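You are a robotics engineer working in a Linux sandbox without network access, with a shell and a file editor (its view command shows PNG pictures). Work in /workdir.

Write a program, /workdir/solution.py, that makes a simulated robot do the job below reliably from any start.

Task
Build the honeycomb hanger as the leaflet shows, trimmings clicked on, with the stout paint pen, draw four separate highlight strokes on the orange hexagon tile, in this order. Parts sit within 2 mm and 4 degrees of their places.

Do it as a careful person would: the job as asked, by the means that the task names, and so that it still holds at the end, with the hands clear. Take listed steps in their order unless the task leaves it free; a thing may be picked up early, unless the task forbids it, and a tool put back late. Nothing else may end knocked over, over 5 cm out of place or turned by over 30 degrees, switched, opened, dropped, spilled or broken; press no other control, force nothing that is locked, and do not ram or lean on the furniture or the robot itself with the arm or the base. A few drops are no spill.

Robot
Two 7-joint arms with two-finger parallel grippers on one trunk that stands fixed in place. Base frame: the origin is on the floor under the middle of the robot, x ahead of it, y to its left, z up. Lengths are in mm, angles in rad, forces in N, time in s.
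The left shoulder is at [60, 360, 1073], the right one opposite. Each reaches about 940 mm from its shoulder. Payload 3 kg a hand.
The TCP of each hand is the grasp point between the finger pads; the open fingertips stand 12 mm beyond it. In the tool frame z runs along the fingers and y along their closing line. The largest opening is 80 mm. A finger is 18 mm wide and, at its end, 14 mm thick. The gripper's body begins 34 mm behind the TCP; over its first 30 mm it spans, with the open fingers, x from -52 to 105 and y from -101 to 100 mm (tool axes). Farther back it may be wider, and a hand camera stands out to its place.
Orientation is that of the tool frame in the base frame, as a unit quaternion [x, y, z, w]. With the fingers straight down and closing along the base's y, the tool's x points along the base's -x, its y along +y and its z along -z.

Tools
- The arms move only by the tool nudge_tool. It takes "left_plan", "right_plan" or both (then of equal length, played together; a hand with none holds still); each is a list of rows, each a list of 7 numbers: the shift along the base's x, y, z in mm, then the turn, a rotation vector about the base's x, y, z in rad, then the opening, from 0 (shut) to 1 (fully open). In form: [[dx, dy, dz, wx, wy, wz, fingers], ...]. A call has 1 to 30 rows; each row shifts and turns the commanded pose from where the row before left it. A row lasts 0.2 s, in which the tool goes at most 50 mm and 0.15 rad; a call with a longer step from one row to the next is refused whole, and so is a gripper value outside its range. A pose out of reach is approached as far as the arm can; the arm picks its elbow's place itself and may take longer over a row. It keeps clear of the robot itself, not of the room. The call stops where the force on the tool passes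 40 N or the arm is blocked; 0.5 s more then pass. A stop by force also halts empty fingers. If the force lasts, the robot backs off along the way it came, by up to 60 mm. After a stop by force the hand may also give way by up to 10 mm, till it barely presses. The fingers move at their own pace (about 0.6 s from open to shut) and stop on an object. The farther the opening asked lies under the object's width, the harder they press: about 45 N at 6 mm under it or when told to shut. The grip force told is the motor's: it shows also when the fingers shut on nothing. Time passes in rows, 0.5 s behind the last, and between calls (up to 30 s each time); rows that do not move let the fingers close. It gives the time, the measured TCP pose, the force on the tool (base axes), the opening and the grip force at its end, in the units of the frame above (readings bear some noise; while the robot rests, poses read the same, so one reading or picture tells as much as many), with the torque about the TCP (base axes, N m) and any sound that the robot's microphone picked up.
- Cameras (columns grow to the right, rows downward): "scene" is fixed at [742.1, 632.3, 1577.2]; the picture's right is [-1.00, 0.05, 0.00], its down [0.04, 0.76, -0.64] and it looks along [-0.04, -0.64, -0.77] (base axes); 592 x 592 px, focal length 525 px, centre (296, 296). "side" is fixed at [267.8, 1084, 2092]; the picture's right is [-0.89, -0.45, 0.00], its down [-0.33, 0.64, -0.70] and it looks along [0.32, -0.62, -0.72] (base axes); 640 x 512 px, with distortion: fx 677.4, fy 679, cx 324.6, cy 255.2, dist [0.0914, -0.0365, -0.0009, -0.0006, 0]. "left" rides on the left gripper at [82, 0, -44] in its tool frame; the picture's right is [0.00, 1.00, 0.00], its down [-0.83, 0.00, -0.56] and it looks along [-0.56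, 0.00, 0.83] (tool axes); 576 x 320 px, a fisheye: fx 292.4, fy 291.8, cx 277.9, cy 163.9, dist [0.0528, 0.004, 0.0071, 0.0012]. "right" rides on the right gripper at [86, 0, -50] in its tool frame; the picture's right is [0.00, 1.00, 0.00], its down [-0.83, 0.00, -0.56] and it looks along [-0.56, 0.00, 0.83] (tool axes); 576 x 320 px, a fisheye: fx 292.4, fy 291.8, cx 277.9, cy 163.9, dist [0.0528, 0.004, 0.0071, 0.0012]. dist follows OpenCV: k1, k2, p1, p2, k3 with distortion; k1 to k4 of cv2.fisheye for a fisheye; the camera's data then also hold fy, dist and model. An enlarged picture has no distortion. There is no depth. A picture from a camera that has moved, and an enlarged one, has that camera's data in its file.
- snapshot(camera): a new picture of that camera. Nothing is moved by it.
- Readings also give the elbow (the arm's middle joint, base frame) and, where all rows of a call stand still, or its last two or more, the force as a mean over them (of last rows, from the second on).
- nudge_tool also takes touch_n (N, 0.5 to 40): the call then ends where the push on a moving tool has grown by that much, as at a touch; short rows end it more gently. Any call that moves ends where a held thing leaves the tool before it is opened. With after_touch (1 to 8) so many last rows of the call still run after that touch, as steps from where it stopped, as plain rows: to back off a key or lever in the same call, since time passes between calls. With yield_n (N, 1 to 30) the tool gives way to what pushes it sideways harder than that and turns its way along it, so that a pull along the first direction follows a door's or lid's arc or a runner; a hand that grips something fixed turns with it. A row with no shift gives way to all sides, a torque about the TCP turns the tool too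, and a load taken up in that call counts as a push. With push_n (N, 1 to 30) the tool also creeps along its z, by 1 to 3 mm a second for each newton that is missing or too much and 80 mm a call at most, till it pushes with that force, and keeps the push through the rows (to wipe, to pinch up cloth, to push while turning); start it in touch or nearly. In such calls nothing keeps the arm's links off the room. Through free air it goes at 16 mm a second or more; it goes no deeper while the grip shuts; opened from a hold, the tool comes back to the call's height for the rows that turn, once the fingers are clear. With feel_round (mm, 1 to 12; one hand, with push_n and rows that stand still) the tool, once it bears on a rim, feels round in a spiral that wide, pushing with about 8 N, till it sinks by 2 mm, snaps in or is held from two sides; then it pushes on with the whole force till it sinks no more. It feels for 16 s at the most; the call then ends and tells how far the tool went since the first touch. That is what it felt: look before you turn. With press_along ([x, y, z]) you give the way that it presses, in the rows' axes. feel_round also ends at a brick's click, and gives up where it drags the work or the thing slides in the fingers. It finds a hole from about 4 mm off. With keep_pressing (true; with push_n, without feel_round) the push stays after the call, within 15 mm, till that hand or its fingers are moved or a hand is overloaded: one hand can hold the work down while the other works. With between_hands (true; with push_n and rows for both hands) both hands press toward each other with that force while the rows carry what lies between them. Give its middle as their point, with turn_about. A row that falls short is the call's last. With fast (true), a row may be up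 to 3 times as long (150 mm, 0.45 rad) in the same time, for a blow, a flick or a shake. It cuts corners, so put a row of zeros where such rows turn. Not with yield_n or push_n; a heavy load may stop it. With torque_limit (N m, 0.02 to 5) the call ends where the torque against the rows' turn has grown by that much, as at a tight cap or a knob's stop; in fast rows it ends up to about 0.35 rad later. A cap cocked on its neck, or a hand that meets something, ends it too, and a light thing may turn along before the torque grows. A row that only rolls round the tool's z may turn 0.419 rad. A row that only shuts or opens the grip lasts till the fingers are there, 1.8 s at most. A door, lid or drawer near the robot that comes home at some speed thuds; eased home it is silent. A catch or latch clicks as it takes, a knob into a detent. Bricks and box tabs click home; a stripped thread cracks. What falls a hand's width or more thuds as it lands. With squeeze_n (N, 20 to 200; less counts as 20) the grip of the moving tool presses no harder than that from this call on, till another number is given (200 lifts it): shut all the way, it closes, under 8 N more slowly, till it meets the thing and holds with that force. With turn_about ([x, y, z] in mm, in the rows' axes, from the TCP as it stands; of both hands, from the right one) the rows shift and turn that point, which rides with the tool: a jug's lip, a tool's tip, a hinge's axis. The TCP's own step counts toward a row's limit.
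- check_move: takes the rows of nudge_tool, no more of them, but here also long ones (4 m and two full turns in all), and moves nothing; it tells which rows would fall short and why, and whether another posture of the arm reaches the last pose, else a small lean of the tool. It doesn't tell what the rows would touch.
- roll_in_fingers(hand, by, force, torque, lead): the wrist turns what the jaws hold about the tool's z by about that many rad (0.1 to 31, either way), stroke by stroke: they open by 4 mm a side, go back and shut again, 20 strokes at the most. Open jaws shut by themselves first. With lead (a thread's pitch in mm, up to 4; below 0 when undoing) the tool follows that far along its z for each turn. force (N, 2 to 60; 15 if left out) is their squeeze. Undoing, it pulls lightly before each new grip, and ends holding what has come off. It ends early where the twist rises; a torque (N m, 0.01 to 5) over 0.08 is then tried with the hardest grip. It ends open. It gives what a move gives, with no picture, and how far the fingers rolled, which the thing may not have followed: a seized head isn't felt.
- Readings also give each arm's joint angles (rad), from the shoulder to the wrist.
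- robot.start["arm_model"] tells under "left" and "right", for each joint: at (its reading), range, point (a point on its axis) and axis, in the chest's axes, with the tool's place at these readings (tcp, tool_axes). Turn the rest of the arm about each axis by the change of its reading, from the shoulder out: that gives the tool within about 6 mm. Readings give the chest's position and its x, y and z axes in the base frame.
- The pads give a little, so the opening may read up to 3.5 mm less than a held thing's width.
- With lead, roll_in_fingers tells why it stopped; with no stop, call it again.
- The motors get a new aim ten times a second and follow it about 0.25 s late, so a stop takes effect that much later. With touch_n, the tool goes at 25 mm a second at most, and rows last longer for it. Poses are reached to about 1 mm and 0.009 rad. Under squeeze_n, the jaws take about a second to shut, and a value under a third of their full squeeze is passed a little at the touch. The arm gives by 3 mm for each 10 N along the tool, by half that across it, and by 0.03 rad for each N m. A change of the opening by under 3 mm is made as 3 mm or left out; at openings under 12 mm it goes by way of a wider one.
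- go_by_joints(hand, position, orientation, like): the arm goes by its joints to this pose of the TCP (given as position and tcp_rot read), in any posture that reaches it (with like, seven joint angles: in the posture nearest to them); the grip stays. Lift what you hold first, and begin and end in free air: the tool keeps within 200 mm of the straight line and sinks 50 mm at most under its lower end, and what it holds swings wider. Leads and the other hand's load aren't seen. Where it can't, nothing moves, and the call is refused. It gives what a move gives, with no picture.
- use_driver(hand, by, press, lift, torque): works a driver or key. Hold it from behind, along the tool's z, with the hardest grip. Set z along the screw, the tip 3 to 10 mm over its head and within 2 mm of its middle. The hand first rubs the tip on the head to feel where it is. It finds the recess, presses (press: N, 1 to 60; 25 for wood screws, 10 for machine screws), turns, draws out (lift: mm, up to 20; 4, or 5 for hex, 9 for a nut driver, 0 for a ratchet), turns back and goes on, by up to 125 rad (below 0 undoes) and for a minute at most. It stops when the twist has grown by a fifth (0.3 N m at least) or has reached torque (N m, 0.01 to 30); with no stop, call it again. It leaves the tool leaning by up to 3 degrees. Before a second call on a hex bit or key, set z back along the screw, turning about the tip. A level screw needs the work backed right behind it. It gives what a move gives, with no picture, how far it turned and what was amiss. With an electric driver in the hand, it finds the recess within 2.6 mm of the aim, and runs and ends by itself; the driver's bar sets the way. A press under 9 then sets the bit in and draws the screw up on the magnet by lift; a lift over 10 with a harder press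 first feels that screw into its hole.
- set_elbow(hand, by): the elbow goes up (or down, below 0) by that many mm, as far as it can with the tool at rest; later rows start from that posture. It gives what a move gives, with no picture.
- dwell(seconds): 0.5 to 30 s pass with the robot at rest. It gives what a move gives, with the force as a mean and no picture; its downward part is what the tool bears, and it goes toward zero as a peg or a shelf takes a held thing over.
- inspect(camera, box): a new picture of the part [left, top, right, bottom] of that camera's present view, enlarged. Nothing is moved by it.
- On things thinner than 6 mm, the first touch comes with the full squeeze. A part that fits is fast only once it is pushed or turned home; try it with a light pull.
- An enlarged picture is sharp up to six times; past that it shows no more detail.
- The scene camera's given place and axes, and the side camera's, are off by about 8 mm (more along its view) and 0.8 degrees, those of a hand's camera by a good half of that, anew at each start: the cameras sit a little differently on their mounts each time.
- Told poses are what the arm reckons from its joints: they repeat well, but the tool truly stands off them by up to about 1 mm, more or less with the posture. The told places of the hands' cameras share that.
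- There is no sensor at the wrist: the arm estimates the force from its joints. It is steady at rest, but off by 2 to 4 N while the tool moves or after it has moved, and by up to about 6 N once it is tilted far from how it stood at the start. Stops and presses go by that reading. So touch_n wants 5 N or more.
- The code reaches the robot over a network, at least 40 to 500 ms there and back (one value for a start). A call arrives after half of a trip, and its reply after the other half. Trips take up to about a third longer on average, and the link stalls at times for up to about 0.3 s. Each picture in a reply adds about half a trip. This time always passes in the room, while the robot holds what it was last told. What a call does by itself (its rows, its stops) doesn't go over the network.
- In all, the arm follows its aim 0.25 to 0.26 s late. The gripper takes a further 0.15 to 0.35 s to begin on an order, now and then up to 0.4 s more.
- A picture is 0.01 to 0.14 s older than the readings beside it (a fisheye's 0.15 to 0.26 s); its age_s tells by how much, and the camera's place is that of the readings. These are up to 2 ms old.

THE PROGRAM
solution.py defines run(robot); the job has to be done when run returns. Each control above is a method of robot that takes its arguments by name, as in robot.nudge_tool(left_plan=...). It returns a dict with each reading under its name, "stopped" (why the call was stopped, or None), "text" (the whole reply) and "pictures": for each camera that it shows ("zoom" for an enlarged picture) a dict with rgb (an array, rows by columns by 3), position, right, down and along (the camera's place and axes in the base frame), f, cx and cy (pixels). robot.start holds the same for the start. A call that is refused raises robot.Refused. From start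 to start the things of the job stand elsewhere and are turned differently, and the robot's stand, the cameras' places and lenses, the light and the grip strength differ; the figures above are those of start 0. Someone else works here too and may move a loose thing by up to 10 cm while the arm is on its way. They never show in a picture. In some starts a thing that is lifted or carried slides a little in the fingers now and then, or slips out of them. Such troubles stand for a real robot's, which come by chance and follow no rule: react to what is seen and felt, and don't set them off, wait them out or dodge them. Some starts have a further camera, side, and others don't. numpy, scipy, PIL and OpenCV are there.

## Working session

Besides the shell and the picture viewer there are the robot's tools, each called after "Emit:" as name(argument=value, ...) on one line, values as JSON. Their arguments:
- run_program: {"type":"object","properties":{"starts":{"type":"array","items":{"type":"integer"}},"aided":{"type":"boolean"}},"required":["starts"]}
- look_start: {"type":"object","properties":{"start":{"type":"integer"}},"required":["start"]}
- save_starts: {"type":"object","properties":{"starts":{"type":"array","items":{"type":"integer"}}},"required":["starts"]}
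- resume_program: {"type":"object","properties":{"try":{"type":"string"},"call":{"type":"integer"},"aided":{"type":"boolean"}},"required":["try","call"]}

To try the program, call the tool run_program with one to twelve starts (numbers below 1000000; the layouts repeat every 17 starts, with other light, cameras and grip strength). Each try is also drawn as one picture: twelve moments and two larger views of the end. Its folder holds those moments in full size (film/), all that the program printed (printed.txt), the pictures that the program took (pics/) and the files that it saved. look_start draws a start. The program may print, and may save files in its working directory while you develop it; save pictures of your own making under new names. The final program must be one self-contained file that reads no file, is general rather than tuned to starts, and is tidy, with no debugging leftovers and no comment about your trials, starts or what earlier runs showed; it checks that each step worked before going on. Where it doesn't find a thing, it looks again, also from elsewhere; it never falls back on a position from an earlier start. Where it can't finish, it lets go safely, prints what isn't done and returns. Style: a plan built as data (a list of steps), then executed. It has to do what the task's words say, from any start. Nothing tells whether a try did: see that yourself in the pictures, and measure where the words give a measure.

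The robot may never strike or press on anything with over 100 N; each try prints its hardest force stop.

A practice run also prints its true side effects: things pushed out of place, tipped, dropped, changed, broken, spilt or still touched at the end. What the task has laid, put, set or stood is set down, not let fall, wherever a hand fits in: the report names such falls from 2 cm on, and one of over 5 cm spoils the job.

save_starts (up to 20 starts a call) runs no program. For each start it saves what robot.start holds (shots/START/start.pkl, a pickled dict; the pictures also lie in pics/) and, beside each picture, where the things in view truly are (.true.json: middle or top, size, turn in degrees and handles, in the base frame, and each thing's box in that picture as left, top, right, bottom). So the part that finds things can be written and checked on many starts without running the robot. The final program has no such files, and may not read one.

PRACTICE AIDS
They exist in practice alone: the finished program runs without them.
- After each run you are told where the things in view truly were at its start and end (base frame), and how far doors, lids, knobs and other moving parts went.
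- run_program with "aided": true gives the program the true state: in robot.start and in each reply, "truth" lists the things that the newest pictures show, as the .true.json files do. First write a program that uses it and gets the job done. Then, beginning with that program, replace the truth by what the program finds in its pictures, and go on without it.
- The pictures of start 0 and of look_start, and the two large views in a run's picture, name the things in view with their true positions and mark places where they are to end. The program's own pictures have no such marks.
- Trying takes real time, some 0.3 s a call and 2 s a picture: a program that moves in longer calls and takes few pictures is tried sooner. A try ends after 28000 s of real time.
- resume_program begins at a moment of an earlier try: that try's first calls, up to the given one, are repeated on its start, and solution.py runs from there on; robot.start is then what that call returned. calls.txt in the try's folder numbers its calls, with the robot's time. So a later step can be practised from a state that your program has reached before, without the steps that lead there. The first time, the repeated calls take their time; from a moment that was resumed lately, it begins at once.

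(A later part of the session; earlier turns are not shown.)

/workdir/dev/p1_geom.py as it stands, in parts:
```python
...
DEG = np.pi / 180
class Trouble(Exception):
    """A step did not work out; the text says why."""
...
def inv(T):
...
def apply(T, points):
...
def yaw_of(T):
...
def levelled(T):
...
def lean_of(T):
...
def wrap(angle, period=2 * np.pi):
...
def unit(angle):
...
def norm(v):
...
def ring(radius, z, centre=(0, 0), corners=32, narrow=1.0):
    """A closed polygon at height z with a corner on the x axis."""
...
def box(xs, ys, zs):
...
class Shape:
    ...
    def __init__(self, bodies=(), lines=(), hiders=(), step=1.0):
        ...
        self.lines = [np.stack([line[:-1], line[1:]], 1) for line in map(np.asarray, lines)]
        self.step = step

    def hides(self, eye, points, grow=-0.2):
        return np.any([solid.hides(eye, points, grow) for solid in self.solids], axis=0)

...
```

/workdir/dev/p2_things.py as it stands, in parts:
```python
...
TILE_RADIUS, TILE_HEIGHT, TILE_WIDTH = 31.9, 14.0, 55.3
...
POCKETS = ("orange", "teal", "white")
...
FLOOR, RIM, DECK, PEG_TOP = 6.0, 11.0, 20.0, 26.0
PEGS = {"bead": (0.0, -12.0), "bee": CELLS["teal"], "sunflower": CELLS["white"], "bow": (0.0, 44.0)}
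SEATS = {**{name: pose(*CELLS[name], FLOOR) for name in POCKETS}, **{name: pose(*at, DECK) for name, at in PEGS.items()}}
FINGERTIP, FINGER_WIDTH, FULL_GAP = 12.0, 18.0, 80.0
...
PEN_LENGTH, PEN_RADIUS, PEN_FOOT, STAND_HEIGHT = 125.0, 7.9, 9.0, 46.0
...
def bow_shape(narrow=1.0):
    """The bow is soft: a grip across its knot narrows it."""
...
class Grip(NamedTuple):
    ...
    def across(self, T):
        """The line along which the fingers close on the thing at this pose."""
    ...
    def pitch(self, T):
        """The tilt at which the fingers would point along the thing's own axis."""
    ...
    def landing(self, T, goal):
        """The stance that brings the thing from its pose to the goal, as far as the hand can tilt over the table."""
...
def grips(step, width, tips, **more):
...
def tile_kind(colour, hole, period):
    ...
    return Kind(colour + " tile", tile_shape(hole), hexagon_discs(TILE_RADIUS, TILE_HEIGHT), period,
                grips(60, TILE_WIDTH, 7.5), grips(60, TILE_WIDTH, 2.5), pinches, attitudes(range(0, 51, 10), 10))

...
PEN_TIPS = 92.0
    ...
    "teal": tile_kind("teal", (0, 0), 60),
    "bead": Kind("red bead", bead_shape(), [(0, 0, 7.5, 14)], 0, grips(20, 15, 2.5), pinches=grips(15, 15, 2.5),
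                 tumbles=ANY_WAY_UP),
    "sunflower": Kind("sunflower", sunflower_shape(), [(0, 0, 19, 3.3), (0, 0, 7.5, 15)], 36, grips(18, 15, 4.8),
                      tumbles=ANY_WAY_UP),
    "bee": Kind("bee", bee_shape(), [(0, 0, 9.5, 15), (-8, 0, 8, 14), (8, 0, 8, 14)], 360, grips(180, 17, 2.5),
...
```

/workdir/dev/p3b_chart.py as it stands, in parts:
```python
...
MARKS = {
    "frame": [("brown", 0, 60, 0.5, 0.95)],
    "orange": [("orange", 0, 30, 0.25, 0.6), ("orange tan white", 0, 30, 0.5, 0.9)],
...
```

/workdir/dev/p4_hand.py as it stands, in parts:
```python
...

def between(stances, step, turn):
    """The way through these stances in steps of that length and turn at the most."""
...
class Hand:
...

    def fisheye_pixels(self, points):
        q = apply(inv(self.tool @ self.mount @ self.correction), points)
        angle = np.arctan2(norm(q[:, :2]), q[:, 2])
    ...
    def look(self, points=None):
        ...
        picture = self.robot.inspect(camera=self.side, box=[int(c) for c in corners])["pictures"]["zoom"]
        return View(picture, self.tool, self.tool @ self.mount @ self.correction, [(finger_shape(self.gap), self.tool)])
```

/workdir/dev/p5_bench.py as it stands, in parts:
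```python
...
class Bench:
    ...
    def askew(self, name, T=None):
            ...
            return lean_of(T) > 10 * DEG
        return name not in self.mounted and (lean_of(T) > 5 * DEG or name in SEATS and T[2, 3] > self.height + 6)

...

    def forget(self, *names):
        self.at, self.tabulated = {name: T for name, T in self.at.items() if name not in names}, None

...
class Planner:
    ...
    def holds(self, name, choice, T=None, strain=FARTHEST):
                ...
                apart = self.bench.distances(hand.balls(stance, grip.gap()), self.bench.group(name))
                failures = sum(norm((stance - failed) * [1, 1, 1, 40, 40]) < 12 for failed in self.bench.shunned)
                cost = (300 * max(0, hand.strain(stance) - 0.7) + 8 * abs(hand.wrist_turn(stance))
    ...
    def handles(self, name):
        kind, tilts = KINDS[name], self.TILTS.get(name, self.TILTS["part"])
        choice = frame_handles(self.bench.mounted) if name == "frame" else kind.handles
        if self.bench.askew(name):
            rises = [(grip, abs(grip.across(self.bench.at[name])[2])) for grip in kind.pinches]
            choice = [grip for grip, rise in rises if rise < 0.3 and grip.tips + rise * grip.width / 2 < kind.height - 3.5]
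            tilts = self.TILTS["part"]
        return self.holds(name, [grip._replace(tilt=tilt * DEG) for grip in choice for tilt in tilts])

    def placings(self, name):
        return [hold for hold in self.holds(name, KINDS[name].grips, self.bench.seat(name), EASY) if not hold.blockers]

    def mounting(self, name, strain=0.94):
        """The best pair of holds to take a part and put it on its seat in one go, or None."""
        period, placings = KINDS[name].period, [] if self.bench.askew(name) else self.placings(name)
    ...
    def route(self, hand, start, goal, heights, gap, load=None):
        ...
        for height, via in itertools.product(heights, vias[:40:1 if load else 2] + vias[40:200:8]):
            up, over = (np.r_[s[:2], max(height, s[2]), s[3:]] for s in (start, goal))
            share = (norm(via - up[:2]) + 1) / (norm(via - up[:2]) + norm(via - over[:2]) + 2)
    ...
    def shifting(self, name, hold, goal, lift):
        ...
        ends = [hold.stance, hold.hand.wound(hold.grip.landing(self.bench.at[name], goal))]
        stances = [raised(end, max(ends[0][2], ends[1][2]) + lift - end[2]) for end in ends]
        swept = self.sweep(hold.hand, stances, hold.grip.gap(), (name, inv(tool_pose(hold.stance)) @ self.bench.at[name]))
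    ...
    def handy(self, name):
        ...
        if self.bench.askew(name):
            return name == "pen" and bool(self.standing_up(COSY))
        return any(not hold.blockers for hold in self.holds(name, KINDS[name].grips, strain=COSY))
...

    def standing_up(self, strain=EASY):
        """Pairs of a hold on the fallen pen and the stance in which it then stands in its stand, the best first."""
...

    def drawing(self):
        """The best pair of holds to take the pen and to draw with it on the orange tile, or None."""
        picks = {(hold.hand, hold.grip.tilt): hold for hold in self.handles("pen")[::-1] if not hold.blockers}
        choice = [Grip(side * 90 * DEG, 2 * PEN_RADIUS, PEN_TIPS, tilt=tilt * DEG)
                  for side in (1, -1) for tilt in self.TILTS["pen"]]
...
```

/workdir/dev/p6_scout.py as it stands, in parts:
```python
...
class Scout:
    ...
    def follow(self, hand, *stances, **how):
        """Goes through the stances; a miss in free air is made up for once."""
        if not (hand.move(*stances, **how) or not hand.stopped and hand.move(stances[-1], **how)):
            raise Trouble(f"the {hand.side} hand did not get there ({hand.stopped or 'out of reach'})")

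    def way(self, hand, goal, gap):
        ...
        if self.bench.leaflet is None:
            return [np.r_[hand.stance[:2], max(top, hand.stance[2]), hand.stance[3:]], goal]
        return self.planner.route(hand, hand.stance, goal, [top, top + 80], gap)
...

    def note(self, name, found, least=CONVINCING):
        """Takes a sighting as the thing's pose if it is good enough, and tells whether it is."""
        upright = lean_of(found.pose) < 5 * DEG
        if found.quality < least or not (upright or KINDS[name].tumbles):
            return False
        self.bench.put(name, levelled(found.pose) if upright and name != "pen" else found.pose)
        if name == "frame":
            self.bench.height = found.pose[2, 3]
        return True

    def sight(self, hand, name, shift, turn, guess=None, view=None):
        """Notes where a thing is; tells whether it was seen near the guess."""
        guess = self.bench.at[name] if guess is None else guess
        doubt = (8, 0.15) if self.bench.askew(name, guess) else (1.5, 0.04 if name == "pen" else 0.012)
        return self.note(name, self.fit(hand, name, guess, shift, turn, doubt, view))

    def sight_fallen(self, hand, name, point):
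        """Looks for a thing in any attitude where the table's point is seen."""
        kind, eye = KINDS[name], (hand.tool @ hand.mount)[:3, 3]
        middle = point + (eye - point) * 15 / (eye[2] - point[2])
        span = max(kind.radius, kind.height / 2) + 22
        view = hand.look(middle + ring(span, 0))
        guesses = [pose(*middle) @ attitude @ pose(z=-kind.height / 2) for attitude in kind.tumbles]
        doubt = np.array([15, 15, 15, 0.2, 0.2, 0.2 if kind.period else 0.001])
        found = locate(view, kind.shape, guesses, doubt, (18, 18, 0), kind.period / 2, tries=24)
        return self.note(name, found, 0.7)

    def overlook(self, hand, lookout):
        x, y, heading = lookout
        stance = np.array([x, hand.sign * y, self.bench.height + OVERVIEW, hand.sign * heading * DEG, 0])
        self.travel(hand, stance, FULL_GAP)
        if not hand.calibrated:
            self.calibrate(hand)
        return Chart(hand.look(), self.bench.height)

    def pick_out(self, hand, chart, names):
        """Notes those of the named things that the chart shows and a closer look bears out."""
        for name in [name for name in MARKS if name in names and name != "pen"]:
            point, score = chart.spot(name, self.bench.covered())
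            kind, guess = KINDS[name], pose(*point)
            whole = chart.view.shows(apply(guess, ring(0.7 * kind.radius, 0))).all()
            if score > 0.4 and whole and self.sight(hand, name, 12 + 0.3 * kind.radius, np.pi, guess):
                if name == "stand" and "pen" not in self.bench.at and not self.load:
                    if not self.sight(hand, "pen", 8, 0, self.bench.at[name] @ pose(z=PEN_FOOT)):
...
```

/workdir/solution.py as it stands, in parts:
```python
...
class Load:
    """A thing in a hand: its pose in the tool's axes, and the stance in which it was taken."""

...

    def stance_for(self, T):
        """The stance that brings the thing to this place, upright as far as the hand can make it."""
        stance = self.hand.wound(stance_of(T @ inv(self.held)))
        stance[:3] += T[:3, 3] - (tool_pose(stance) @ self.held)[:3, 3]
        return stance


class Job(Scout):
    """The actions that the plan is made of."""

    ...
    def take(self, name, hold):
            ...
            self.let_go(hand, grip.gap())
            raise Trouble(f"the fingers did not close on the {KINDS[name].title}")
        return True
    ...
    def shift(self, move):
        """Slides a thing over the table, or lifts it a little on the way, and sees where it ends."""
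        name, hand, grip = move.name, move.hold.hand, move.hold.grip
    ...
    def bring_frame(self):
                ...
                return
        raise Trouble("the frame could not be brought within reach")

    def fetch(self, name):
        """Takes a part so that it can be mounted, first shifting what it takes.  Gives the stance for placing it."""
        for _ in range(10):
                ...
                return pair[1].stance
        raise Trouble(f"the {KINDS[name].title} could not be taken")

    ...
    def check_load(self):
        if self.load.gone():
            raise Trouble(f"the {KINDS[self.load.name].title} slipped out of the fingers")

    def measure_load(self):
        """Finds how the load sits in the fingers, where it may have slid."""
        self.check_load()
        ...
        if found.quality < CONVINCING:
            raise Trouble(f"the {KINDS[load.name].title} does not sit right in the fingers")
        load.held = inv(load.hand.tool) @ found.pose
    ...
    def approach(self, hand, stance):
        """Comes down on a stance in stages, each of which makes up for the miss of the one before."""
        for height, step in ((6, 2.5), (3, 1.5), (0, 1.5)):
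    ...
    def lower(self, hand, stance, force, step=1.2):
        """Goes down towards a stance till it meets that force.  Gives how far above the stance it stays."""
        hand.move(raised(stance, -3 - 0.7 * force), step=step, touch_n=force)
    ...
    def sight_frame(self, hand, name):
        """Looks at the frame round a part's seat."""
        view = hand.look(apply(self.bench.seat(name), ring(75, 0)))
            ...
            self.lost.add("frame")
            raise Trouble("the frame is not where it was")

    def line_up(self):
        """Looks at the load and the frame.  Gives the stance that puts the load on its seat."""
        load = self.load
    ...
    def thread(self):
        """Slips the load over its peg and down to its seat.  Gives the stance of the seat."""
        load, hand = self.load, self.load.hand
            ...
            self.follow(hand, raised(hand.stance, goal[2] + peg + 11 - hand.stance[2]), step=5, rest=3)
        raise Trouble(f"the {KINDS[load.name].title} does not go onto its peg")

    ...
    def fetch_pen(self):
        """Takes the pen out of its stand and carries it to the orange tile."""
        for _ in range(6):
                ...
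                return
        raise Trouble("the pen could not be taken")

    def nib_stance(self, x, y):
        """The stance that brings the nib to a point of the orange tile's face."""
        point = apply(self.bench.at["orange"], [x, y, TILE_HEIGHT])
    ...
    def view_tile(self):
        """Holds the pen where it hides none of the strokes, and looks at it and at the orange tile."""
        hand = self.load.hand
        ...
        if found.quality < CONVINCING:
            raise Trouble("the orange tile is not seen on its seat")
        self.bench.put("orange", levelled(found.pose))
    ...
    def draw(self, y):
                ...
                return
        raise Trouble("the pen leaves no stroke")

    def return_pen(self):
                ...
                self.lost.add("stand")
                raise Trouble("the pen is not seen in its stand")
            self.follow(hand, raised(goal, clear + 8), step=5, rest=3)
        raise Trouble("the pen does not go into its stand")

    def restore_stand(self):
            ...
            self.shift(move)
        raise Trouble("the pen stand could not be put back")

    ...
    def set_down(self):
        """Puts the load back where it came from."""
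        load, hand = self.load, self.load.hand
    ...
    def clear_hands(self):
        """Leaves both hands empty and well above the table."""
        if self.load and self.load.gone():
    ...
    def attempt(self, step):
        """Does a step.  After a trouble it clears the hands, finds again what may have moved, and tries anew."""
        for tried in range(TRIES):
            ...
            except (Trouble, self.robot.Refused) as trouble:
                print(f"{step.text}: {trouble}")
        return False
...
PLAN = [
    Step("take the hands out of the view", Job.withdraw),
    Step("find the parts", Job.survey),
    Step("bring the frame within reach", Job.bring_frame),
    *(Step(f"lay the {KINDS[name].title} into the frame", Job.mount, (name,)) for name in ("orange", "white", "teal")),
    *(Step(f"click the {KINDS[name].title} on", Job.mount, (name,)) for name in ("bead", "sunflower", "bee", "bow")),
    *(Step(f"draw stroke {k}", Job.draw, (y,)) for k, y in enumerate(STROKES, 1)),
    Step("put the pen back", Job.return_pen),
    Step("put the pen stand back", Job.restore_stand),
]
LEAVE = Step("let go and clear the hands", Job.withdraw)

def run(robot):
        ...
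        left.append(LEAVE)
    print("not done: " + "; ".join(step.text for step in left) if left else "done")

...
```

```bash
cd /workdir && python3 - <<'EOF'
import re
def sub(path, old, new, count=1):
    s=open(path).read(); assert s.count(old)>=1,(path,old); assert count!=1 or s.count(old)==1,(path,old,s.count(old)); open(path,'w').write(s.replace(old,new))
# shapes know their points
sub('dev/p1_geom.py','''        self.step = step

    def hides(self, eye, points, grow=-0.2):
        return np.any''','''        self.points = np.vstack([solid.points for solid in self.solids] + [line[:, 0] for line in self.lines])
        self.step = step

    def hides(self, eye, points, grow=-0.2):
        return np.any''')
sub('dev/p2_things.py','grips(60, TILE_WIDTH, 7.5), grips(60, TILE_WIDTH, 2.5)','grips(60, TILE_WIDTH, 4.8), grips(60, TILE_WIDTH, 2.5)')
sub('dev/p2_things.py','''grips(20, 15, 2.5), pinches=grips(15, 15, 2.5),
                 tumbles=ANY_WAY_UP),''','''grips(20, 15, 2.5),
                 pinches=grips(15, 15, 2.5, rough=True), tumbles=ANY_WAY_UP),''')
sub('dev/p2_things.py','''grips(18, 15, 4.8),
                      tumbles=ANY_WAY_UP),''','''grips(18, 15, 4.8),
                      pinches=grips(18, 15, 4.8) + grips(18, 37, -3.0, rough=True), tumbles=ANY_WAY_UP),''')
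sub('dev/p3b_chart.py','''"frame": [("brown", 0, 60, 0.5, 0.95)],''','''"frame": [("brown", 0, 60, 0.5, 0.95)],''')
p='dev/p5_bench.py'
sub(p,'name in SEATS and T[2, 3] > self.height + 6)','name in SEATS and T[2, 3] > self.height + 4)')
sub(p,'''    def forget(self, *names):
        self.at, self.tabulated =''','''    def unfasten(self, name):
        self.mounted = self.mounted - {name}

    def forget(self, *names):
        self.at, self.tabulated =''')
sub(p,'[1, 1, 1, 40, 40]','[1, 1, 0, 40, 40]')
sub(p,'''        if self.bench.askew(name):
            rises = [(grip, abs(grip.across(self.bench.at[name])[2])) for grip in kind.pinches]
            choice = [grip for grip, rise in rises if rise < 0.3 and grip.tips + rise * grip.width / 2 < kind.height - 3.5]
            tilts = self.TILTS["part"]
        return self.holds(name, [grip._replace(tilt=tilt * DEG) for grip in choice for tilt in tilts])

    def placings(self, name):
        return [hold for hold in self.holds(name, KINDS[name].grips, self.bench.seat(name), EASY) if not hold.blockers]
''','''        if self.bench.askew(name):
            rises = [(grip, abs(grip.across(T)[2])) for grip in kind.pinches]
            choice = [grip for grip, rise in rises if rise < 0.3 and grip.tips + rise * grip.width / 2 < kind.height - 3.5]
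            tilts = self.TILTS["part"]
        choice = [grip._replace(tilt=tilt * DEG) for grip in choice for tilt in tilts]
        return self.holds(name, [grip for grip in choice if grip.rough or abs(grip.tilt - grip.pitch(T)) < 100 * DEG])

    def placings(self, name):
        """The free holds on a part just over its seat."""
        return [hold for hold in self.holds(name, KINDS[name].grips, self.bench.seat(name) @ pose(z=2), EASY) if not hold.blockers]
''')
sub(p,'''        kind, tilts = KINDS[name], self.TILTS.get(name, self.TILTS["part"])
''','''        """The holds by which a thing can be shifted."""
        kind, T, tilts = KINDS[name], self.bench.at[name], self.TILTS.get(name, self.TILTS["part"])
''')
s=open(p).read()
a=s.index('    def standing_up('); b=s.index('    def drawing(')
s=s[:a]+'''    def stowing(self, hand, tilt, strain=FARTHEST):
        """The best hold on the pen in its stand for a hand that is tilted against it by that much, or None."""
        choice = [grip._replace(tilt=tilt) for grip in KINDS["pen"].grips]
        holds = [hold for hold in self.holds("pen", choice, self.bench.at["stand"] @ pose(z=PEN_FOOT), strain)
                 if hold.hand is hand and not hold.blockers]
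        return min(holds, key=lambda hold: hold.cost + 70 * tilt * -np.cos(hold.stance[3] - hand.bearing(hold.stance)), default=None)

    def standing_up(self, strain=EASY):
        """The best hold on the fallen pen with which it can be stood in its stand, or None."""
        for hold in self.handles("pen"):
            tilt = hold.grip.tilt - hold.grip.pitch(self.bench.at["pen"])
            fits = hold.grip.tips == PEN_TIPS and -71 * DEG < tilt < 56 * DEG and hold.hand.strain(hold.stance) < strain
            if fits and not hold.blockers and self.stowing(hold.hand, tilt):
                return hold
        return None

'''+s[b:]
s=s.replace('return name == "pen" and bool(self.standing_up(COSY))','return name == "pen" and self.standing_up(COSY) is not None')
s=s.replace('''        picks = {(hold.hand, hold.grip.tilt): hold for hold in self.handles("pen")[::-1] if not hold.blockers}
''','''        stowed = self.supposing("pen", self.bench.at["stand"] @ pose(z=PEN_FOOT)) if self.bench.askew("pen") else self
        picks = {(hold.hand, hold.grip.tilt): hold for hold in stowed.handles("pen")[::-1] if not hold.blockers}
''')
open(p,'w').write(s)

p='dev/p6_scout.py'
sub(p,'''        if not (hand.move(*stances, **how) or not hand.stopped and hand.move(stances[-1], **how)):
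            raise''','''        if not (hand.move(*stances, **how) or not hand.stopped and hand.move(stances[-1], **how)):
            self.bench.shunned.append(hand.wound(stances[-1]))
            raise''')
s=open(p).read()
a=s.index('    def note('); b=s.index('    def overlook(')
s=s[:a]+'''    def note(self, name, found, least=CONVINCING):
        """Takes a sighting as the thing's pose if it is good enough, and tells whether it is."""
        upright = lean_of(found.pose) < 5 * DEG
        if found.quality < least or not (upright or KINDS[name].tumbles):
            return False
        self.bench.put(name, levelled(found.pose) if upright and name != "pen" else found.pose)
        if name == "frame":
            self.bench.height = found.pose[2, 3]
        return True

    def ground(self, hand, name):
        """Slides a fallen thing along the line of sight onto the table, unless it may lie on others."""
        T, kind = self.bench.at[name], KINDS[name]
        sight_line = kind.middle(T) - hand.camera()[:3, 3]
        above = apply(T, kind.shape.points)[:, 2].min() - self.bench.height
        if above < 0 or not self.bench.in_the_way(self.bench.footprint(name) * [1, 1, 0, 1] + [0, 0, self.bench.height, 0], {name}, 0):
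            self.bench.put(name, pose(*-above * sight_line / sight_line[2]) @ T)

    def sight(self, hand, name, shift, turn, guess=None, view=None):
        """Notes where a thing is; tells whether it was seen near the guess."""
        guess = self.bench.at[name] if guess is None else guess
        doubt = (8, 0.15) if name in self.fallen else (1.5, 0.04 if name == "pen" else 0.012)
        seen = self.note(name, self.fit(hand, name, guess, shift, turn, doubt, view))
        if seen and name in self.fallen:
            self.ground(hand, name)
        return seen

    def sight_fallen(self, hand, name, point):
        """Looks for a thing in any attitude on the line of sight through a point."""
        kind, eye = KINDS[name], hand.camera()[:3, 3]
        middle = point + (eye - point) * (self.bench.height + 13 - point[2]) / (eye[2] - point[2])
        view = hand.look(middle + ring(max(kind.radius, kind.height / 2) + 24, 0))
        guesses = [pose(*middle) @ attitude @ pose(z=-kind.height / 2) for attitude in kind.tumbles]
        doubt = np.array([15, 15, 15, 0.2, 0.2, 0.2 if kind.period else 0.001])
        others = [(KINDS[other].shape, T) for other, T in self.bench.at.items() if other in ("stand", "pen") and other != name]
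        for choice, least in ((guesses[:1], 0.88), (guesses, 0.7)):
            found = locate(view, kind.shape, choice, doubt, (20, 20, 0), kind.period / 2, others, tries=24)
            if self.note(name, found, least):
                self.ground(hand, name)
                return True
        return False

'''+s[b:]
s=s.replace('''if name == "stand" and "pen" not in self.bench.at and not self.load:''','''if name == "stand" and "pen" not in {*self.bench.at, *self.fallen} and not self.load:''')
open(p,'w').write(s)

p='dev/p4_hand.py'
sub(p,'''    def fisheye_pixels(self, points):
        q = apply(inv(self.tool @ self.mount @ self.correction), points)''','''    def camera(self):
        return self.tool @ self.mount @ self.correction

    def fisheye_pixels(self, points):
        q = apply(inv(self.camera()), points)''')
sub(p,'View(picture, self.tool, self.tool @ self.mount @ self.correction, [','View(picture, self.tool, self.camera(), [')
EOF
cat > dev/p7_job.py <<'EOF'


# --------------------------------------------------------------------------- the work

LIFTS = (42.0, 62.0, 92.0, 150.0)   # heights above the table at which a load may be carried, the lowest first
# Where a hole is tried for its peg, along and across the line of sight; the camera judges distance least well.
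PEG_SEARCH = [(0, 0), (0, 0), (1.3, 0), (-1.3, 0), (0, 1.2), (0, -1.2), (2.5, 0), (-2.5, 0)]
PRESSES = ((32, 0.8), (40, 0.8), (40, 2.5))     # the force and the step of each press on a trimming
# The strokes run along the orange tile's x; they lie at these y.
STROKES, STROKE_LENGTH = (4.0, -4.0, -12.0, -20.0), 25.0
NIB_DEPTHS = (1.6, 2.4, 3.2, 3.2)   # how far past its touch the pen is aimed; the arm's give turns that into a push


class Load:
    """A thing in a hand: its pose in the tool's axes, and the stance in which it was taken."""

    def __init__(self, name, hold, T):
        self.name, self.hand, self.grip, self.origin = name, hold.hand, hold.grip, hold.hand.stance
        self.held = inv(self.hand.tool) @ T
        self.width = self.gap = self.hand.gap
        self.stowable = name == "pen"

    def pose(self):
        return self.hand.tool @ self.held

    def shape(self):
        squeezed = self.name == "bow" and self.gap < 13
        return bow_shape(round(self.gap + 1, 1) / 16) if squeezed else KINDS[self.name].shape

    def gone(self):
        """Whether the fingers have closed on nothing."""
        if abs(self.hand.gap - self.gap) > 0.4 or "left the tool" in str(self.hand.stopped):
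            self.hand.settle_grip()
            self.gap = self.hand.gap
        return self.gap < min(0.5 * self.width, 6)

    def stance_for(self, T):
        """The stance that brings the thing to this place, upright as far as the hand can make it."""
        stance = self.hand.wound(stance_of(T @ inv(self.held)))
        stance[:3] += T[:3, 3] - (tool_pose(stance) @ self.held)[:3, 3]
        return stance


class Job(Scout):
    """The actions that the plan is made of."""

    def __init__(self, robot):
        super().__init__(robot)
        self.lost = set()       # the things that have to be found again
        self.placed = {}        # for each part, the hand and the stance that put it on its seat
        self.clicked = set()
        self.begun = set()      # the strokes that the pen has started on
        self.stand_trail = []   # the places from which the pen's stand was shifted

    # ----- taking and shifting

    def find_again(self, hand, name):
        """Looks for a thing that is not where it was thought to be."""
        if not (name in self.fallen and self.sight_fallen(hand, name, KINDS[name].middle(self.bench.at[name]))):
            self.search({"stand" if name == "pen" and name not in self.fallen else name})

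    def take(self, name, hold):
        """Grips a thing, looking at it on the way.  Tells whether it still lay as the hold was meant for."""
        hand, grip, stance = hold.hand, hold.grip, hold.stance
        askew = self.bench.askew(name)
        self.travel(hand, raised(stance, HOVER), grip.gap())
        for height, shift in ((HOVER, 14), (0, 5)):
            if not self.sight(hand, name, shift, 0.25):
                if askew and not height:
                    break
                self.find_again(hand, name)
                return False
            stance = hand.wound(grip.stance(self.bench.at[name]))
            stance[2] += max(0, self.bench.height - 0.5 - apply(self.bench.at[name], KINDS[name].shape.points)[:, 2].min())
            blockers = self.bench.in_the_way(hand.balls(stance, grip.gap()), self.bench.group(name), 0)
            if norm(stance[:2] - hold.stance[:2]) > 10 or height and (blockers - hold.blockers or askew != self.bench.askew(name)):
                return False
            if height:
                self.follow(hand, raised(stance, 30))
            if height or norm(stance[:2] - hand.tool[:2, 3]) > 1.5 or abs(stance[3] - hand.stance[3]) > 2 * DEG:
                arrived = hand.move(stance, step=4, rest=3, touch_n=10)
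                if not arrived and norm(hand.tool[:3, 3] - stance[:3]) > (5 if askew else 2.5):
                    self.bench.shunned.append(stance)
                    raise Trouble(f"the fingers do not get down to the {KINDS[name].title}")
        hand.grip(0)
        loosely = grip.rough or askew or name == "bow"
        if not (6 < hand.gap < grip.gap() - 3 if loosely else -3.5 < hand.gap - grip.width < 2):
            self.bench.shunned.append(stance)
            self.let_go(hand, grip.gap())
            raise Trouble(f"the fingers did not close on the {KINDS[name].title}")
        return True

    def let_go(self, hand, gap):
        hand.grip(gap)
        self.load = None
        self.follow(hand, raised(hand.stance, 10), raised(hand.stance, HOVER), step=15, rest=3)

    def shift(self, move):
        """Slides a thing over the table, or lifts it a little on the way, and sees where it ends."""
        name, hand, grip = move.name, move.hold.hand, move.hold.grip
        if not self.take(name, move.hold):
            return
        load, askew = Load(name, move.hold, self.bench.at[name]), self.bench.askew(name)
        goal = hand.wound(grip.landing(self.bench.at[name], move.goal))
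        if not askew:
            goal[2] = load.origin[2]
        top = max(goal[2], load.origin[2]) + move.lift + 0.5
        if not hand.move(at_height(load.origin, top), at_height(goal, top), step=15):
            goal = at_height(hand.stance, goal[2])
        if move.lift and not load.gone():
            hand.move(raised(goal, -4), step=3, touch_n=8)
        elif not load.gone():
            hand.move(goal, step=4, rest=2)
        if KINDS[name].tumbles and (grip.rough or load.gone()):
            self.fallen.add(name)
        self.bench.put(name, load.pose() if name in self.fallen else at_height_pose(load.pose(), self.bench.height))
        self.lost.add(name)
        self.let_go(hand, grip.gap())
        if askew or load.gap < 6 or not self.sight(hand, name, 25 if grip.rough else 12, np.pi if grip.rough or name == "stand" else 0.3):
            self.find_again(hand, name)
        self.lost.discard(name)

    def make_way(self, move):
        """Shifts a thing, and remembers from where if it is the pen's stand."""
        if move.name == "stand":
            self.stand_trail.append(self.bench.at["stand"])
        self.shift(move)

    def bring_frame(self):
        for _ in range(10):
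            move = self.planner.frame_move()
            if move is None:
                return
            self.make_way(move)
            if move.name == "frame" and norm(self.bench.at["frame"][:2, 3] - move.goal[:2, 3]) < 10:
                return
        raise Trouble("the frame could not be brought within reach")

    def fetch(self, name):
        """Takes a part so that it can be mounted, first shifting what it takes.  Gives the stance for placing it."""
        for _ in range(14):
            if not self.bench.askew(name) and not self.planner.placings(name):
                self.bring_frame()
            pair = self.planner.mounting(name)
            if pair is None:
                move = self.planner.way_for(name)
                if move is None:
                    break
                self.make_way(move)
            elif self.take(name, pair[0]):
                self.take_up(name, pair[0])
                return pair[1].stance
        raise Trouble(f"the {KINDS[name].title} could not be taken")

    def take_up(self, name, hold):
        self.load = Load(name, hold, self.bench.at[name])
        self.bench.forget(name)
        self.fallen.discard(name)
        self.measure_load()

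    def check_load(self):
        if self.load.gone():
            raise Trouble(f"the {KINDS[self.load.name].title} slipped out of the fingers")

    def measure_load(self):
        """Finds how the load sits in the fingers, where it may have slid."""
        self.check_load()
        load = self.load
        view = self.picture(load.hand, load.name, load.pose(), 6)
        found = self.fit(load.hand, load.name, load.pose(), 4, 0.15, (0.7, 0.02), view)
        for enough, slide in ((0.78, 8), (CONVINCING, 24)):
            if found.quality < enough:
                loose = self.fit(load.hand, load.name, load.pose(), 8, 0.3, (slide, 0.15), view)
                found = max(found, loose, key=lambda sighting: sighting.quality)
        if found.quality < CONVINCING:
            raise Trouble(f"the {KINDS[load.name].title} does not sit right in the fingers")
        load.held = inv(load.hand.tool) @ found.pose

    def carry(self, goal):
        load, hand = self.load, self.load.hand
        ground = hand.stance[2] - load.pose()[2, 3] + self.bench.height
        way = self.planner.route(hand, hand.stance, goal, ground + np.array(LIFTS), load.gap, (load.name, load.held))
        self.follow(hand, *way, step=20, rest=3)

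    def approach(self, hand, stance):
        """Comes down on a stance in stages, each of which makes up for the miss of the one before."""
        for height, step in ((6, 2.5), (3, 1.5), (0, 1.5)):
            self.follow(hand, raised(stance, height), step=step, rest=2)

    def lower(self, hand, stance, force, step=1.2):
        """Goes down towards a stance till it meets that force.  Gives how far above the stance it stays."""
        hand.move(raised(stance, -3 - 0.7 * force), step=step, touch_n=force)
        if self.load:
            self.check_load()
        return hand.tool[2, 3] - stance[2]

    # ----- mounting

    def sight_frame(self, hand, name):
        """Looks at the frame round a part's seat."""
        view = hand.look(apply(self.bench.seat(name), ring(75, 0)))
        if not (self.sight(hand, "frame", 5, 0.05, view=view) or self.sight(hand, "frame", 25, 0.3)):
            self.lost.add("frame")
            raise Trouble("the frame is not where it was")

    def line_up(self):
        """Looks at the load and the frame.  Gives the stance that puts the load on its seat."""
        load = self.load
        self.measure_load()
        self.sight_frame(load.hand, load.name)
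        seat, period = self.bench.seat(load.name), KINDS[load.name].period
        turn = wrap(yaw_of(seat) - yaw_of(load.pose()), period) if period else 0
        return load.stance_for(pose(*seat[:3, 3], yaw_of(load.pose()) + turn))

    def thread(self):
        """Slips the load over its peg and down to its seat.  Gives the stance of the seat."""
        load, hand = self.load, self.load.hand
        peg = PEG_TOP - SEATS[load.name][2, 3]
        for tried, offset in enumerate(PEG_SEARCH):
            goal = self.line_up()
            goal[:2] += apply(pose(yaw=goal[3]), [*offset, 0])[:2]
            self.approach(hand, raised(goal, peg + 2.5))
            if self.lower(hand, goal, 8) < (2.2 if load.name in POCKETS and not tried else 3.3):
                return goal
            self.follow(hand, at_height(hand.stance, goal[2] + peg + 11), step=5, rest=3)
        raise Trouble(f"the {KINDS[load.name].title} does not go onto its peg")

    def place(self, name):
        """Fetches a part and leaves it on its peg; a trimming is pushed as hard as the grip allows."""
        placing = self.fetch(name)
        hand, gap, clicks = self.load.hand, self.load.grip.gap(), self.load.hand.clicks
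        self.carry(raised(placing, PEG_TOP + 9 - SEATS[name][2, 3]))
        goal = self.thread()
        if name in PEGS and hand.clicks == clicks:
            self.lower(hand, goal, 15, step=0.6)
        if name in PEGS and hand.clicks > clicks:
            self.clicked.add(name)
        self.bench.fasten(name)
        self.placed[name] = (hand, goal)
        self.let_go(hand, gap)

    def seated(self, name, turn):
        """Looks, if need be from other sides too, whether a part sits on its seat and within that turn."""
        kind = KINDS[name]
        proud = 1.5 if name in PEGS and name not in self.clicked else 0
        for hand, stance in [self.placed[name]] + [(hold.hand, hold.stance) for hold in self.planner.placings(name)[:2]]:
            self.hover(hand, stance)
            self.sight_frame(hand, name)
            seat = self.bench.seat(name) @ pose(z=proud)
            found = self.fit(hand, name, seat, 4, 0.15, (0.6, 0.03))
            miss = inv(seat) @ found.pose
            if (found.quality > CONVINCING and norm(miss[:2, 3]) < 2 and abs(miss[2, 3]) < 2.5 and lean_of(miss) < 4 * DEG
                    and (not kind.period or abs(wrap(yaw_of(miss), kind.period)) < turn)):
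                return True
        return False

    def hover(self, hand, stance):
        if norm(hand.stance[:3] - raised(stance, HOVER)[:3]) > 15 or abs(hand.stance[3] - stance[3]) > 0.2:
            self.travel(hand, raised(stance, HOVER), 40)

    def press_home(self, name):
        """Presses on the top of a trimming with the shut fingers till it clicks."""
        hand, stance = self.placed[name]
        for force, step in PRESSES:
            clicks = hand.clicks
            self.hover(hand, stance)
            top = np.r_[apply(self.bench.seat(name), [0, 0, KINDS[name].height + FINGERTIP]), stance[3], 0]
            self.follow(hand, raised(top, 20), gap=0, rest=5)
            self.follow(hand, raised(top, 5), step=5)
            self.lower(hand, top, force, step)
            if hand.clicks > clicks:
                self.clicked.add(name)
            self.follow(hand, raised(top, 20), step=5)
            self.follow(hand, raised(stance, HOVER), gap=40, rest=4)
            if name in self.clicked:
                return
            self.sight_frame(hand, name)
        raise Trouble(f"the {KINDS[name].title} does not click")

    def mount(self, name):
        if name not in self.bench.mounted:
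            self.place(name)
        if name not in self.clicked and not self.seated(name, 2.8 * DEG):
            self.bench.unfasten(name)
            self.fallen.add(name)
            self.lost.add(name)
            raise Trouble(f"the {KINDS[name].title} does not sit right on its peg")
        if name in PEGS:
            if name not in self.clicked:
                self.press_home(name)
            if not self.seated(name, 4.5 * DEG):
                raise Trouble(f"the {KINDS[name].title} clicked on, but is not seen in its place")

    # ----- drawing

    def fetch_pen(self):
        """Takes the pen out of its stand and carries it to the orange tile."""
        for _ in range(6):
            pair = self.planner.drawing()
            if pair is None:
                self.bring_frame()
            elif self.take("pen", pair[0]):
                hand = pair[0].hand
                self.take_up("pen", pair[0])
                self.follow(hand, raised(hand.stance, STAND_HEIGHT + 14 - PEN_FOOT), step=10)
                self.carry(raised(pair[1].stance, 24))
                return
        raise Trouble("the pen could not be taken")

    def nib_stance(self, x, y):
        """The stance that brings the nib to a point of the orange tile's face."""
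        point = apply(self.bench.at["orange"], [x, y, TILE_HEIGHT])
        return self.load.stance_for(pose(*point, yaw_of(self.load.pose())))

    def view_tile(self):
        """Holds the pen where it hides none of the strokes, and looks at it and at the orange tile."""
        hand = self.load.hand
        stance = raised(self.nib_stance(0, 8 if unit(hand.stance[3]) @ self.bench.at["orange"][:2, 1] > 0 else -24), 24)
        self.follow(hand, at_height(hand.stance, stance[2]), stance, step=10, rest=3)
        self.measure_load()
        self.sight_frame(hand, "orange")
        view = self.picture(hand, "orange", self.bench.at["orange"], 4)
        found = self.fit(hand, "orange", self.bench.at["orange"], 4, 0.1, view=view)
        if found.quality < CONVINCING:
            raise Trouble("the orange tile is not seen on its seat")
        self.bench.put("orange", levelled(found.pose))
        return view

    def painted(self, view, y):
        """Whether the tile shows white along a stroke."""
        strip = box(np.linspace(-0.38, 0.38, 40) * STROKE_LENGTH, y + np.linspace(-2.5, 2.5, 21), [TILE_HEIGHT])
        rgb = view.sample(view.rgb, view.pixels(apply(self.bench.at["orange"], strip).reshape(40, 21, 3)))
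        return np.mean(np.any(rgb[..., 2] > 0.55 * rgb[..., 0], axis=1)) > 0.8

    def draw(self, y):
        if self.load is None:
            self.return_pen()
            self.fetch_pen()
            if self.painted(self.view_tile(), y) and y in self.begun:
                return
        hand = self.load.hand
        for depth in NIB_DEPTHS:
            start, end = (self.nib_stance(side * STROKE_LENGTH / 2, y) for side in (-1, 1))
            self.follow(hand, at_height(start, hand.stance[2]), raised(start, 12), step=10)
            self.approach(hand, raised(start, 3))
            touch = self.lower(hand, start, 5, step=0.6)
            if abs(touch) < 2.5:
                self.begun.add(y)
                hand.move(raised(start, touch - depth), raised(start, touch - depth), raised(end, touch - depth),
                          raised(end, touch - depth), raised(end, touch + 8), step=1.5)
                self.check_load()
            if self.painted(self.view_tile(), y) and y in self.begun:
                return
        raise Trouble("the pen leaves no stroke")

    def pick_up_pen(self):
        """Takes the fallen pen so that it can be stood up, first shifting it if need be."""
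        for _ in range(10):
            hold = self.planner.standing_up()
            if hold is None:
                move = self.planner.way_for("pen")
                if move is None:
                    break
                self.make_way(move)
            elif self.take("pen", hold):
                return self.take_up("pen", hold)
        raise Trouble("the fallen pen could not be picked up")

    def return_pen(self):
        """Stands the pen in its stand, from the hand or from where it fell."""
        if self.load is None and self.bench.askew("pen"):
            self.pick_up_pen()
        if self.load is None:
            return
        load, hand = self.load, self.load.hand
        clear = STAND_HEIGHT + 2 - PEN_FOOT
        for _ in range(5):
            hold = self.planner.stowing(hand, np.arctan2(load.held[0, 2], -load.held[2, 2]))
            if hold is None:
                break
            foot = self.bench.at["stand"] @ pose(z=PEN_FOOT)
            self.carry(raised(load.stance_at(hold.stance, foot), clear + 14))
            self.measure_load()
            if not self.sight(hand, "stand", 14, 0.25):
                self.search({"stand"})
                continue
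            goal = load.stance_for(pose(*apply(self.bench.at["stand"], [0, 0, PEN_FOOT]), yaw_of(load.pose())))
            self.approach(hand, raised(goal, clear))
            if self.lower(hand, goal, 8, step=2) < 5:
                self.bench.put("pen", load.pose())
                self.let_go(hand, load.grip.gap())
                if self.sight(hand, "pen", 5, 0):
                    return
                self.lost.add("stand")
                raise Trouble("the pen is not seen in its stand")
            self.follow(hand, raised(goal, clear + 14), step=5, rest=3)
        raise Trouble("the pen does not go into its stand")

    def restore_stand(self):
        """Slides the pen's stand back the way it came, if it had to make way."""
        spots = sorted(box(range(-15, 16, 15), range(-15, 16, 15), [0]), key=norm)
        for _ in range(3 * len(self.stand_trail)):
            while self.stand_trail and norm(self.bench.at["stand"][:2, 3] - self.stand_trail[-1][:2, 3]) < 25:
                self.stand_trail.pop()
            move = self.stand_trail and self.planner.shift_to("stand", [pose(*spot) @ self.stand_trail[-1] for spot in spots])
            if not move:
                break
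            self.shift(move)
        if self.stand_trail:
            raise Trouble("the pen stand could not be put back")

    # ----- troubles

    def set_down(self):
        """Puts the load back where it came from."""
        load, hand = self.load, self.load.hand
        if load.stowable:
            load.stowable = False
            return self.return_pen()
        self.carry(raised(load.origin, STAND_HEIGHT + 14 if load.name == "pen" else 20))
        self.lower(hand, load.origin, 8, step=2)
        self.lose()
        self.let_go(hand, load.grip.gap())

    def lose(self):
        """Notes that the load is out of the hand, and has to be looked for."""
        self.bench.put(self.load.name, self.load.pose())
        self.lost.add(self.load.name)
        self.fallen.add(self.load.name)
        self.load = None

    def clear_hands(self):
        """Leaves both hands empty and well above the table."""
        if self.load and self.load.gone():
            print(f"the {KINDS[self.load.name].title} fell")
            self.lose()
        elif self.load:
            self.set_down()
        for hand in self.hands:
            if hand.stance[2] < self.bench.height + TRAVEL - 5:
                self.follow(hand, at_height(hand.stance, self.bench.height + TRAVEL), step=15)

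    def attempt(self, step):
        """Does a step.  After a trouble it clears the hands, finds again what may have moved, and tries anew."""
        for tried in range(TRIES):
            try:
                if tried:
                    self.clear_hands()
                    self.search(self.lost)
                    self.lost = set()
                step.action(self, *step.arguments)
                return True
            except (Trouble, self.robot.Refused) as trouble:
                print(f"{step.text}: {trouble}")
        return False

    def withdraw(self):
        self.clear_hands()
        for hand in self.hands:
            self.park(hand)


# --------------------------------------------------------------------------- the plan

class Step(NamedTuple):
    text: str
    action: Callable
    arguments: tuple = ()


TRIES = 7
PLAN = [
    Step("take the hands out of the view", Job.withdraw),
    Step("find the parts", Job.survey),
    Step("bring the frame within reach", Job.bring_frame),
    *(Step(f"lay the {KINDS[name].title} into the frame", Job.mount, (name,)) for name in ("orange", "white", "teal")),
    *(Step(f"click the {KINDS[name].title} on", Job.mount, (name,)) for name in ("bead", "sunflower", "bee", "bow")),
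    *(Step(f"draw stroke {k}", Job.draw, (y,)) for k, y in enumerate(STROKES, 1)),
    Step("put the pen back", Job.return_pen),
    Step("put the pen stand back", Job.restore_stand),
]
LEAVE = Step("let go and clear the hands", Job.withdraw)


def run(robot):
    job = Job(robot)
    left = list(itertools.dropwhile(job.attempt, PLAN))
    if not job.attempt(LEAVE):
        left.append(LEAVE)
    print("not done: " + "; ".join(step.text for step in left) if left else "done")
EOF
python3 - <<'EOF'
def sub(path, old, new):
    s=open(path).read(); assert s.count(old)==1,(path,old,s.count(old)); open(path,'w').write(s.replace(old,new))
sub('/workdir/dev/p4_hand.py','''def between(stances''','''def at_height(stance, z):
    return np.r_[stance[:2], z, stance[3:]]


def between(stances''')
p='/workdir/dev/p7_job.py'
sub(p,'''        self.bench.put(name, load.pose() if name in self.fallen else at_height_pose(load.pose(), self.bench.height))
''','''        T = load.pose()
        self.bench.put(name, T if askew else pose(*T[:2, 3], self.bench.height, yaw_of(T)))
''')
sub(p,'''    def stance_for(self, T):
        """The stance that brings the thing to this place, upright as far as the hand can make it."""
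        stance = self.hand.wound(stance_of(T @ inv(self.held)))
        stance[:3] += T[:3, 3] - (tool_pose(stance) @ self.held)[:3, 3]
        return stance
''','''    def stance_at(self, point, stance):
        """A stance with this one's heading and tilt that brings the thing to the point."""
        return stance + np.r_[point - (tool_pose(stance) @ self.held)[:3, 3], 0, 0]

    def stance_for(self, T):
        """The stance that brings the thing to this pose, upright as far as the hand can make it."""
        return self.stance_at(T[:3, 3], self.hand.wound(stance_of(T @ inv(self.held))))
''')
sub(p,'''            foot = self.bench.at["stand"] @ pose(z=PEN_FOOT)
            self.carry(raised(load.stance_at(hold.stance, foot), clear + 14))''','''            self.carry(load.stance_at(apply(self.bench.at["stand"], [0, 0, STAND_HEIGHT + 16]), hold.stance))''')
sub('/workdir/dev/p6_scout.py','np.r_[hand.stance[:2], max(top, hand.stance[2]), hand.stance[3:]]','at_height(hand.stance, max(top, hand.stance[2]))')
sub('/workdir/dev/p5_bench.py','(np.r_[s[:2], max(height, s[2]), s[3:]] for s in (start, goal))','(at_height(s, max(height, s[2])) for s in (start, goal))')
sub('/workdir/dev/p5_bench.py','[raised(end, max(ends[0][2], ends[1][2]) + lift - end[2]) for end in ends]','[at_height(end, max(ends[0][2], ends[1][2]) + lift) for end in ends]')
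EOF
cat tmp/common.py | head -30; dev/build.sh; cd tmp; python3 - <<'EOF'
import sys; sys.path.insert(0,'/workdir')
from solution import *
for tilt in (0,30,-70):
    T=tool_pose(np.array([0,0,0,0.3,tilt*DEG])); held=inv(T)@pose(yaw=1.0); print(tilt, np.arctan2(held[0,2],-held[2,2])/DEG)
EOF
```

```text
import pickle,sys,cv2,numpy as np,glob,os
sys.path.insert(0,'/workdir/tmp'); sys.path.insert(0,'/workdir')
from mont import mont
src=''.join(open(f).read() for f in sorted(glob.glob('/workdir/dev/p[0-9]*_*.py')))
exec(compile(src,'src','exec'),globals())
def mkview(e,corr=None):
    v=View(dict(rgb=e['rgb'],f=e['f'],cx=e['centre'][0]+.5,cy=e['centre'][1]+.5),e['told'],e['correction'] if corr is None else corr,[(finger_shape(e['gap']),e['tool'])])
    v.tool=e['tool']; v.mount=e['mount']; v.hand=e['hand']; v.tag=e['tag']; v.gap=e['gap']
    return v
def load(run): return pickle.load(open(f'/workdir/runs/{run}/log.pkl','rb'))
LAY=pickle.load(open('/workdir/tmp/layouts.pkl','rb'))
NAMES={'honeycomb frame':'frame','teal hexagon tile':'teal','orange hexagon tile':'orange','white hexagon tile':'white','red bead':'bead','small sunflower':'sunflower','gingham bow':'bow','resin bee':'bee','stout paint pen':'pen','pen stand':'stand'}
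def truth(start):
    out={}
    for n,t in LAY[start%17].items():
        T=pose(t['centre'][0],t['centre'][1],t['foot_top_z'][0],t['yaw']*DEG); k=NAMES[n]
        if k=='frame': T=T@pose(0,-19.3)
        if k=='bow': T=T@pose(0,11.7)
        out[k]=T
    if 'stand' not in out: out['stand']=out['pen'].copy(); out['stand'][2,3]=740
    return out
SURV=[(s,f'008_start{s}') for s in range(17,23)]+[(s,f'009_start{s}') for s in range(23,34)]
def fingercal(e):
    v=mkview(e,np.eye(4)); v.hiders=[]
    sh=Shape(lines=apply(inv(e['mount']),pad_edges(e['gap'])),step=.5); T=v.told
    for shift,turn in ((14,.001),(3,.005)):
        g=locate(v,sh,T,np.r_[3*[8],3*[turn]],(shift,)*3); T=g.pose
    return inv(g.pose)@v.told,g.quality
built 0.8447458744049072
0 0.0
30 -29.999999999999996
-70 70.0
```

```bash
cd /workdir && sed -i 's/np.arctan2(load.held\[0, 2\], -load.held\[2, 2\])/np.arctan2(*-load.held[::2, 2][:2])/' dev/p7_job.py && sed -i 's/np.arctan2(\*-load.held\[::2, 2\]\[:2\])/np.arctan2(-load.held[0, 2], -load.held[2, 2])/' dev/p7_job.py && grep -n "stowing" dev/p7_job.py
cd tmp && timeout 550 python3 plan1.py 2>&1 | cut -c1-150
```

```text
381:            hold = self.planner.stowing(hand, np.arctan2(-load.held[0, 2], -load.held[2, 2]))
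0 near 599 sides [-710.  445.] leaflet [1018.   78.] -18 217
    frame[l h-77 t0 lift0] (762,41)->(680,-20) turn 11
    white[l h-22 t12 lift0] (856,298)->(810,300) turn 0
    bead[l h-24 t20 lift0] (839,191)->(785,200) turn 0
    stand[r h38 t0 lift0] (819,-327)->(689,-201) turn 0
    bow[r h-162 t-22 ROUGH lift0] (921,-310)->(810,-300) turn -45
    2.6s
1 near 596 sides [-638.  545.] leaflet [900. -18.] 0 207
    frame[l h-82 t0 lift0] (723,24)->(680,20) turn 0
    bee[l h-60 t20 lift0] (823,241)->(785,250) turn -90
    1.9s
2 near 568 sides [-644.  545.] leaflet [991.  42.] -6 190
    frame[r h83 t0 lift0] (799,-57)->(710,60) turn 0
    1.2s
3 near 568 sides [-703.  455.] leaflet [975.   3.] 5 217
    frame[r h95 t0 lift0] (802,-59)->(725,-80) turn -12
    white[l h168 t-37 lift0] (892,159)->(660,75) turn 0
    2.6s
4 near 567 sides [-638.  541.] leaflet [966.  12.] 3 225
    frame[l h-61 t0 lift0] (780,87)->(725,120) turn 0
    orange[l h170 t-29 lift0] (911,321)->(785,250) turn 0
    sunflower[r h-162 t-29 lift0] (862,-81)->(710,0) turn 0
    2.6s
5 near 567 sides [-704.  459.] leaflet [997.  72.] -2 213
    bow[r h139 t0 lift30] (642,-91)->(685,-225) turn 0
    frame[r h85 t0 lift0] (801,-94)->(695,-20) turn -12
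    bead[l h-24 t20 lift0] (858,155)->(785,175) turn 0
    bee[l h-54 t0 ROUGH lift0] (631,44)->(610,50) turn 0
    3.3s
6 near 552 sides [-639.  550.] leaflet [974.  15.] 3 210
    white[l h-78 t0 lift30] (635,110)->(610,-50) turn 0
    frame[l h-83 t0 lift0] (808,81)->(665,160) turn 0
    orange[l h-13 t12 lift0] (852,272)->(810,300) turn 0
    bee[l h-171 t-37 ROUGH lift0] (924,377)->(810,375) turn 0
    3.6s
7 near 552 sides [-642.  547.] leaflet [1003.   18.] -12 212
    frame[l h-74 t20 lift0] (843,12)->(710,40) turn 0
    0.8s
8 near 552 sides [-719.  458.] leaflet [1021. -117.] -2 210
    bee[r h51 t0 lift0] (658,19)->(585,25) turn 0
    frame[r h94 t0 lift0] (817,-69)->(680,-20) turn 0
    2.2s
9 near 551 sides [-697.  494.] leaflet [933.  54.] 0 213
    frame[l h-59 t0 lift0] (717,18)->(665,20) turn 0
    teal[r h-26 t20 lift0] (851,-398)->(810,-400) turn 0
    stand[r h63 t0 lift0] (748,-247)->(686,-121) turn 0
    bow[r h-171 t-37 ROUGH lift0] (913,-230)->(810,-300) turn 0
      carry bow high 92
    2.8s
10 near 558 sides [-710.  446.] leaflet [997.  24.] -11 211
    frame[r h63 t0 lift0] (730,-43)->(665,0) turn 0
    sunflower[r h-58 t20 lift0] (792,-305)->(785,-300) turn 0
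    bow[r h-177 t-37 ROUGH lift0] (900,-75)->(785,-175) turn 0
    1.3s
11 near 547 sides [-643.  547.] leaflet [977. -27.] 3 222
    sunflower[r h52 t20 lift0] (747,17)->(760,-125) turn 0
    frame[l h-62 t0 lift0] (825,133)->(680,-40) turn 0
    bow[r h25 t20 ROUGH lift0] (855,-157)->(785,-175) turn 0
    7.2s
12 near 549 sides [-687.  500.] leaflet [1014.   66.] -9 210
    frame[r h73 t0 lift0] (816,-99)->(665,-20) turn 0
    1.0s
13 near 547 sides [-633.  546.] leaflet [938. 165.] -7 205
    frame[l h-36 t0 lift0] (734,116)->(650,20) turn 0
    teal[r h-160 t-29 lift0] (884,-133)->(760,125) turn 0
    2.5s
14 near 549 sides [-692.  487.] leaflet [979. -54.] 1 189
    bead[r h77 t0 lift0] (646,60)->(610,50) turn 0
    frame[l h-43 t20 lift0] (876,131)->(695,100) turn 0
    2.3s
15 near 549 sides [-648.  532.] leaflet [1012.  -18.] 1 225
    white[l h-54 t0 lift0] (671,-6)->(685,150) turn 0
    frame[l h-45 t20 lift0] (840,41)->(665,0) turn 0
    bee[l h-33 t20 lift0] (853,314)->(810,325) turn 0
    3.4s
16 near 547 sides [-643.  539.] leaflet [980.  -9.] 6 223
    frame[l h-58 t0 lift0] (771,48)->(665,20) turn 0
      carry teal high 92
    stand[r h57 t0 lift0] (707,-206)->(785,-296) turn 0
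    bow[r h144 t-29 ROUGH lift0] (886,-181)->(785,-175) turn 0
    2.8s
```

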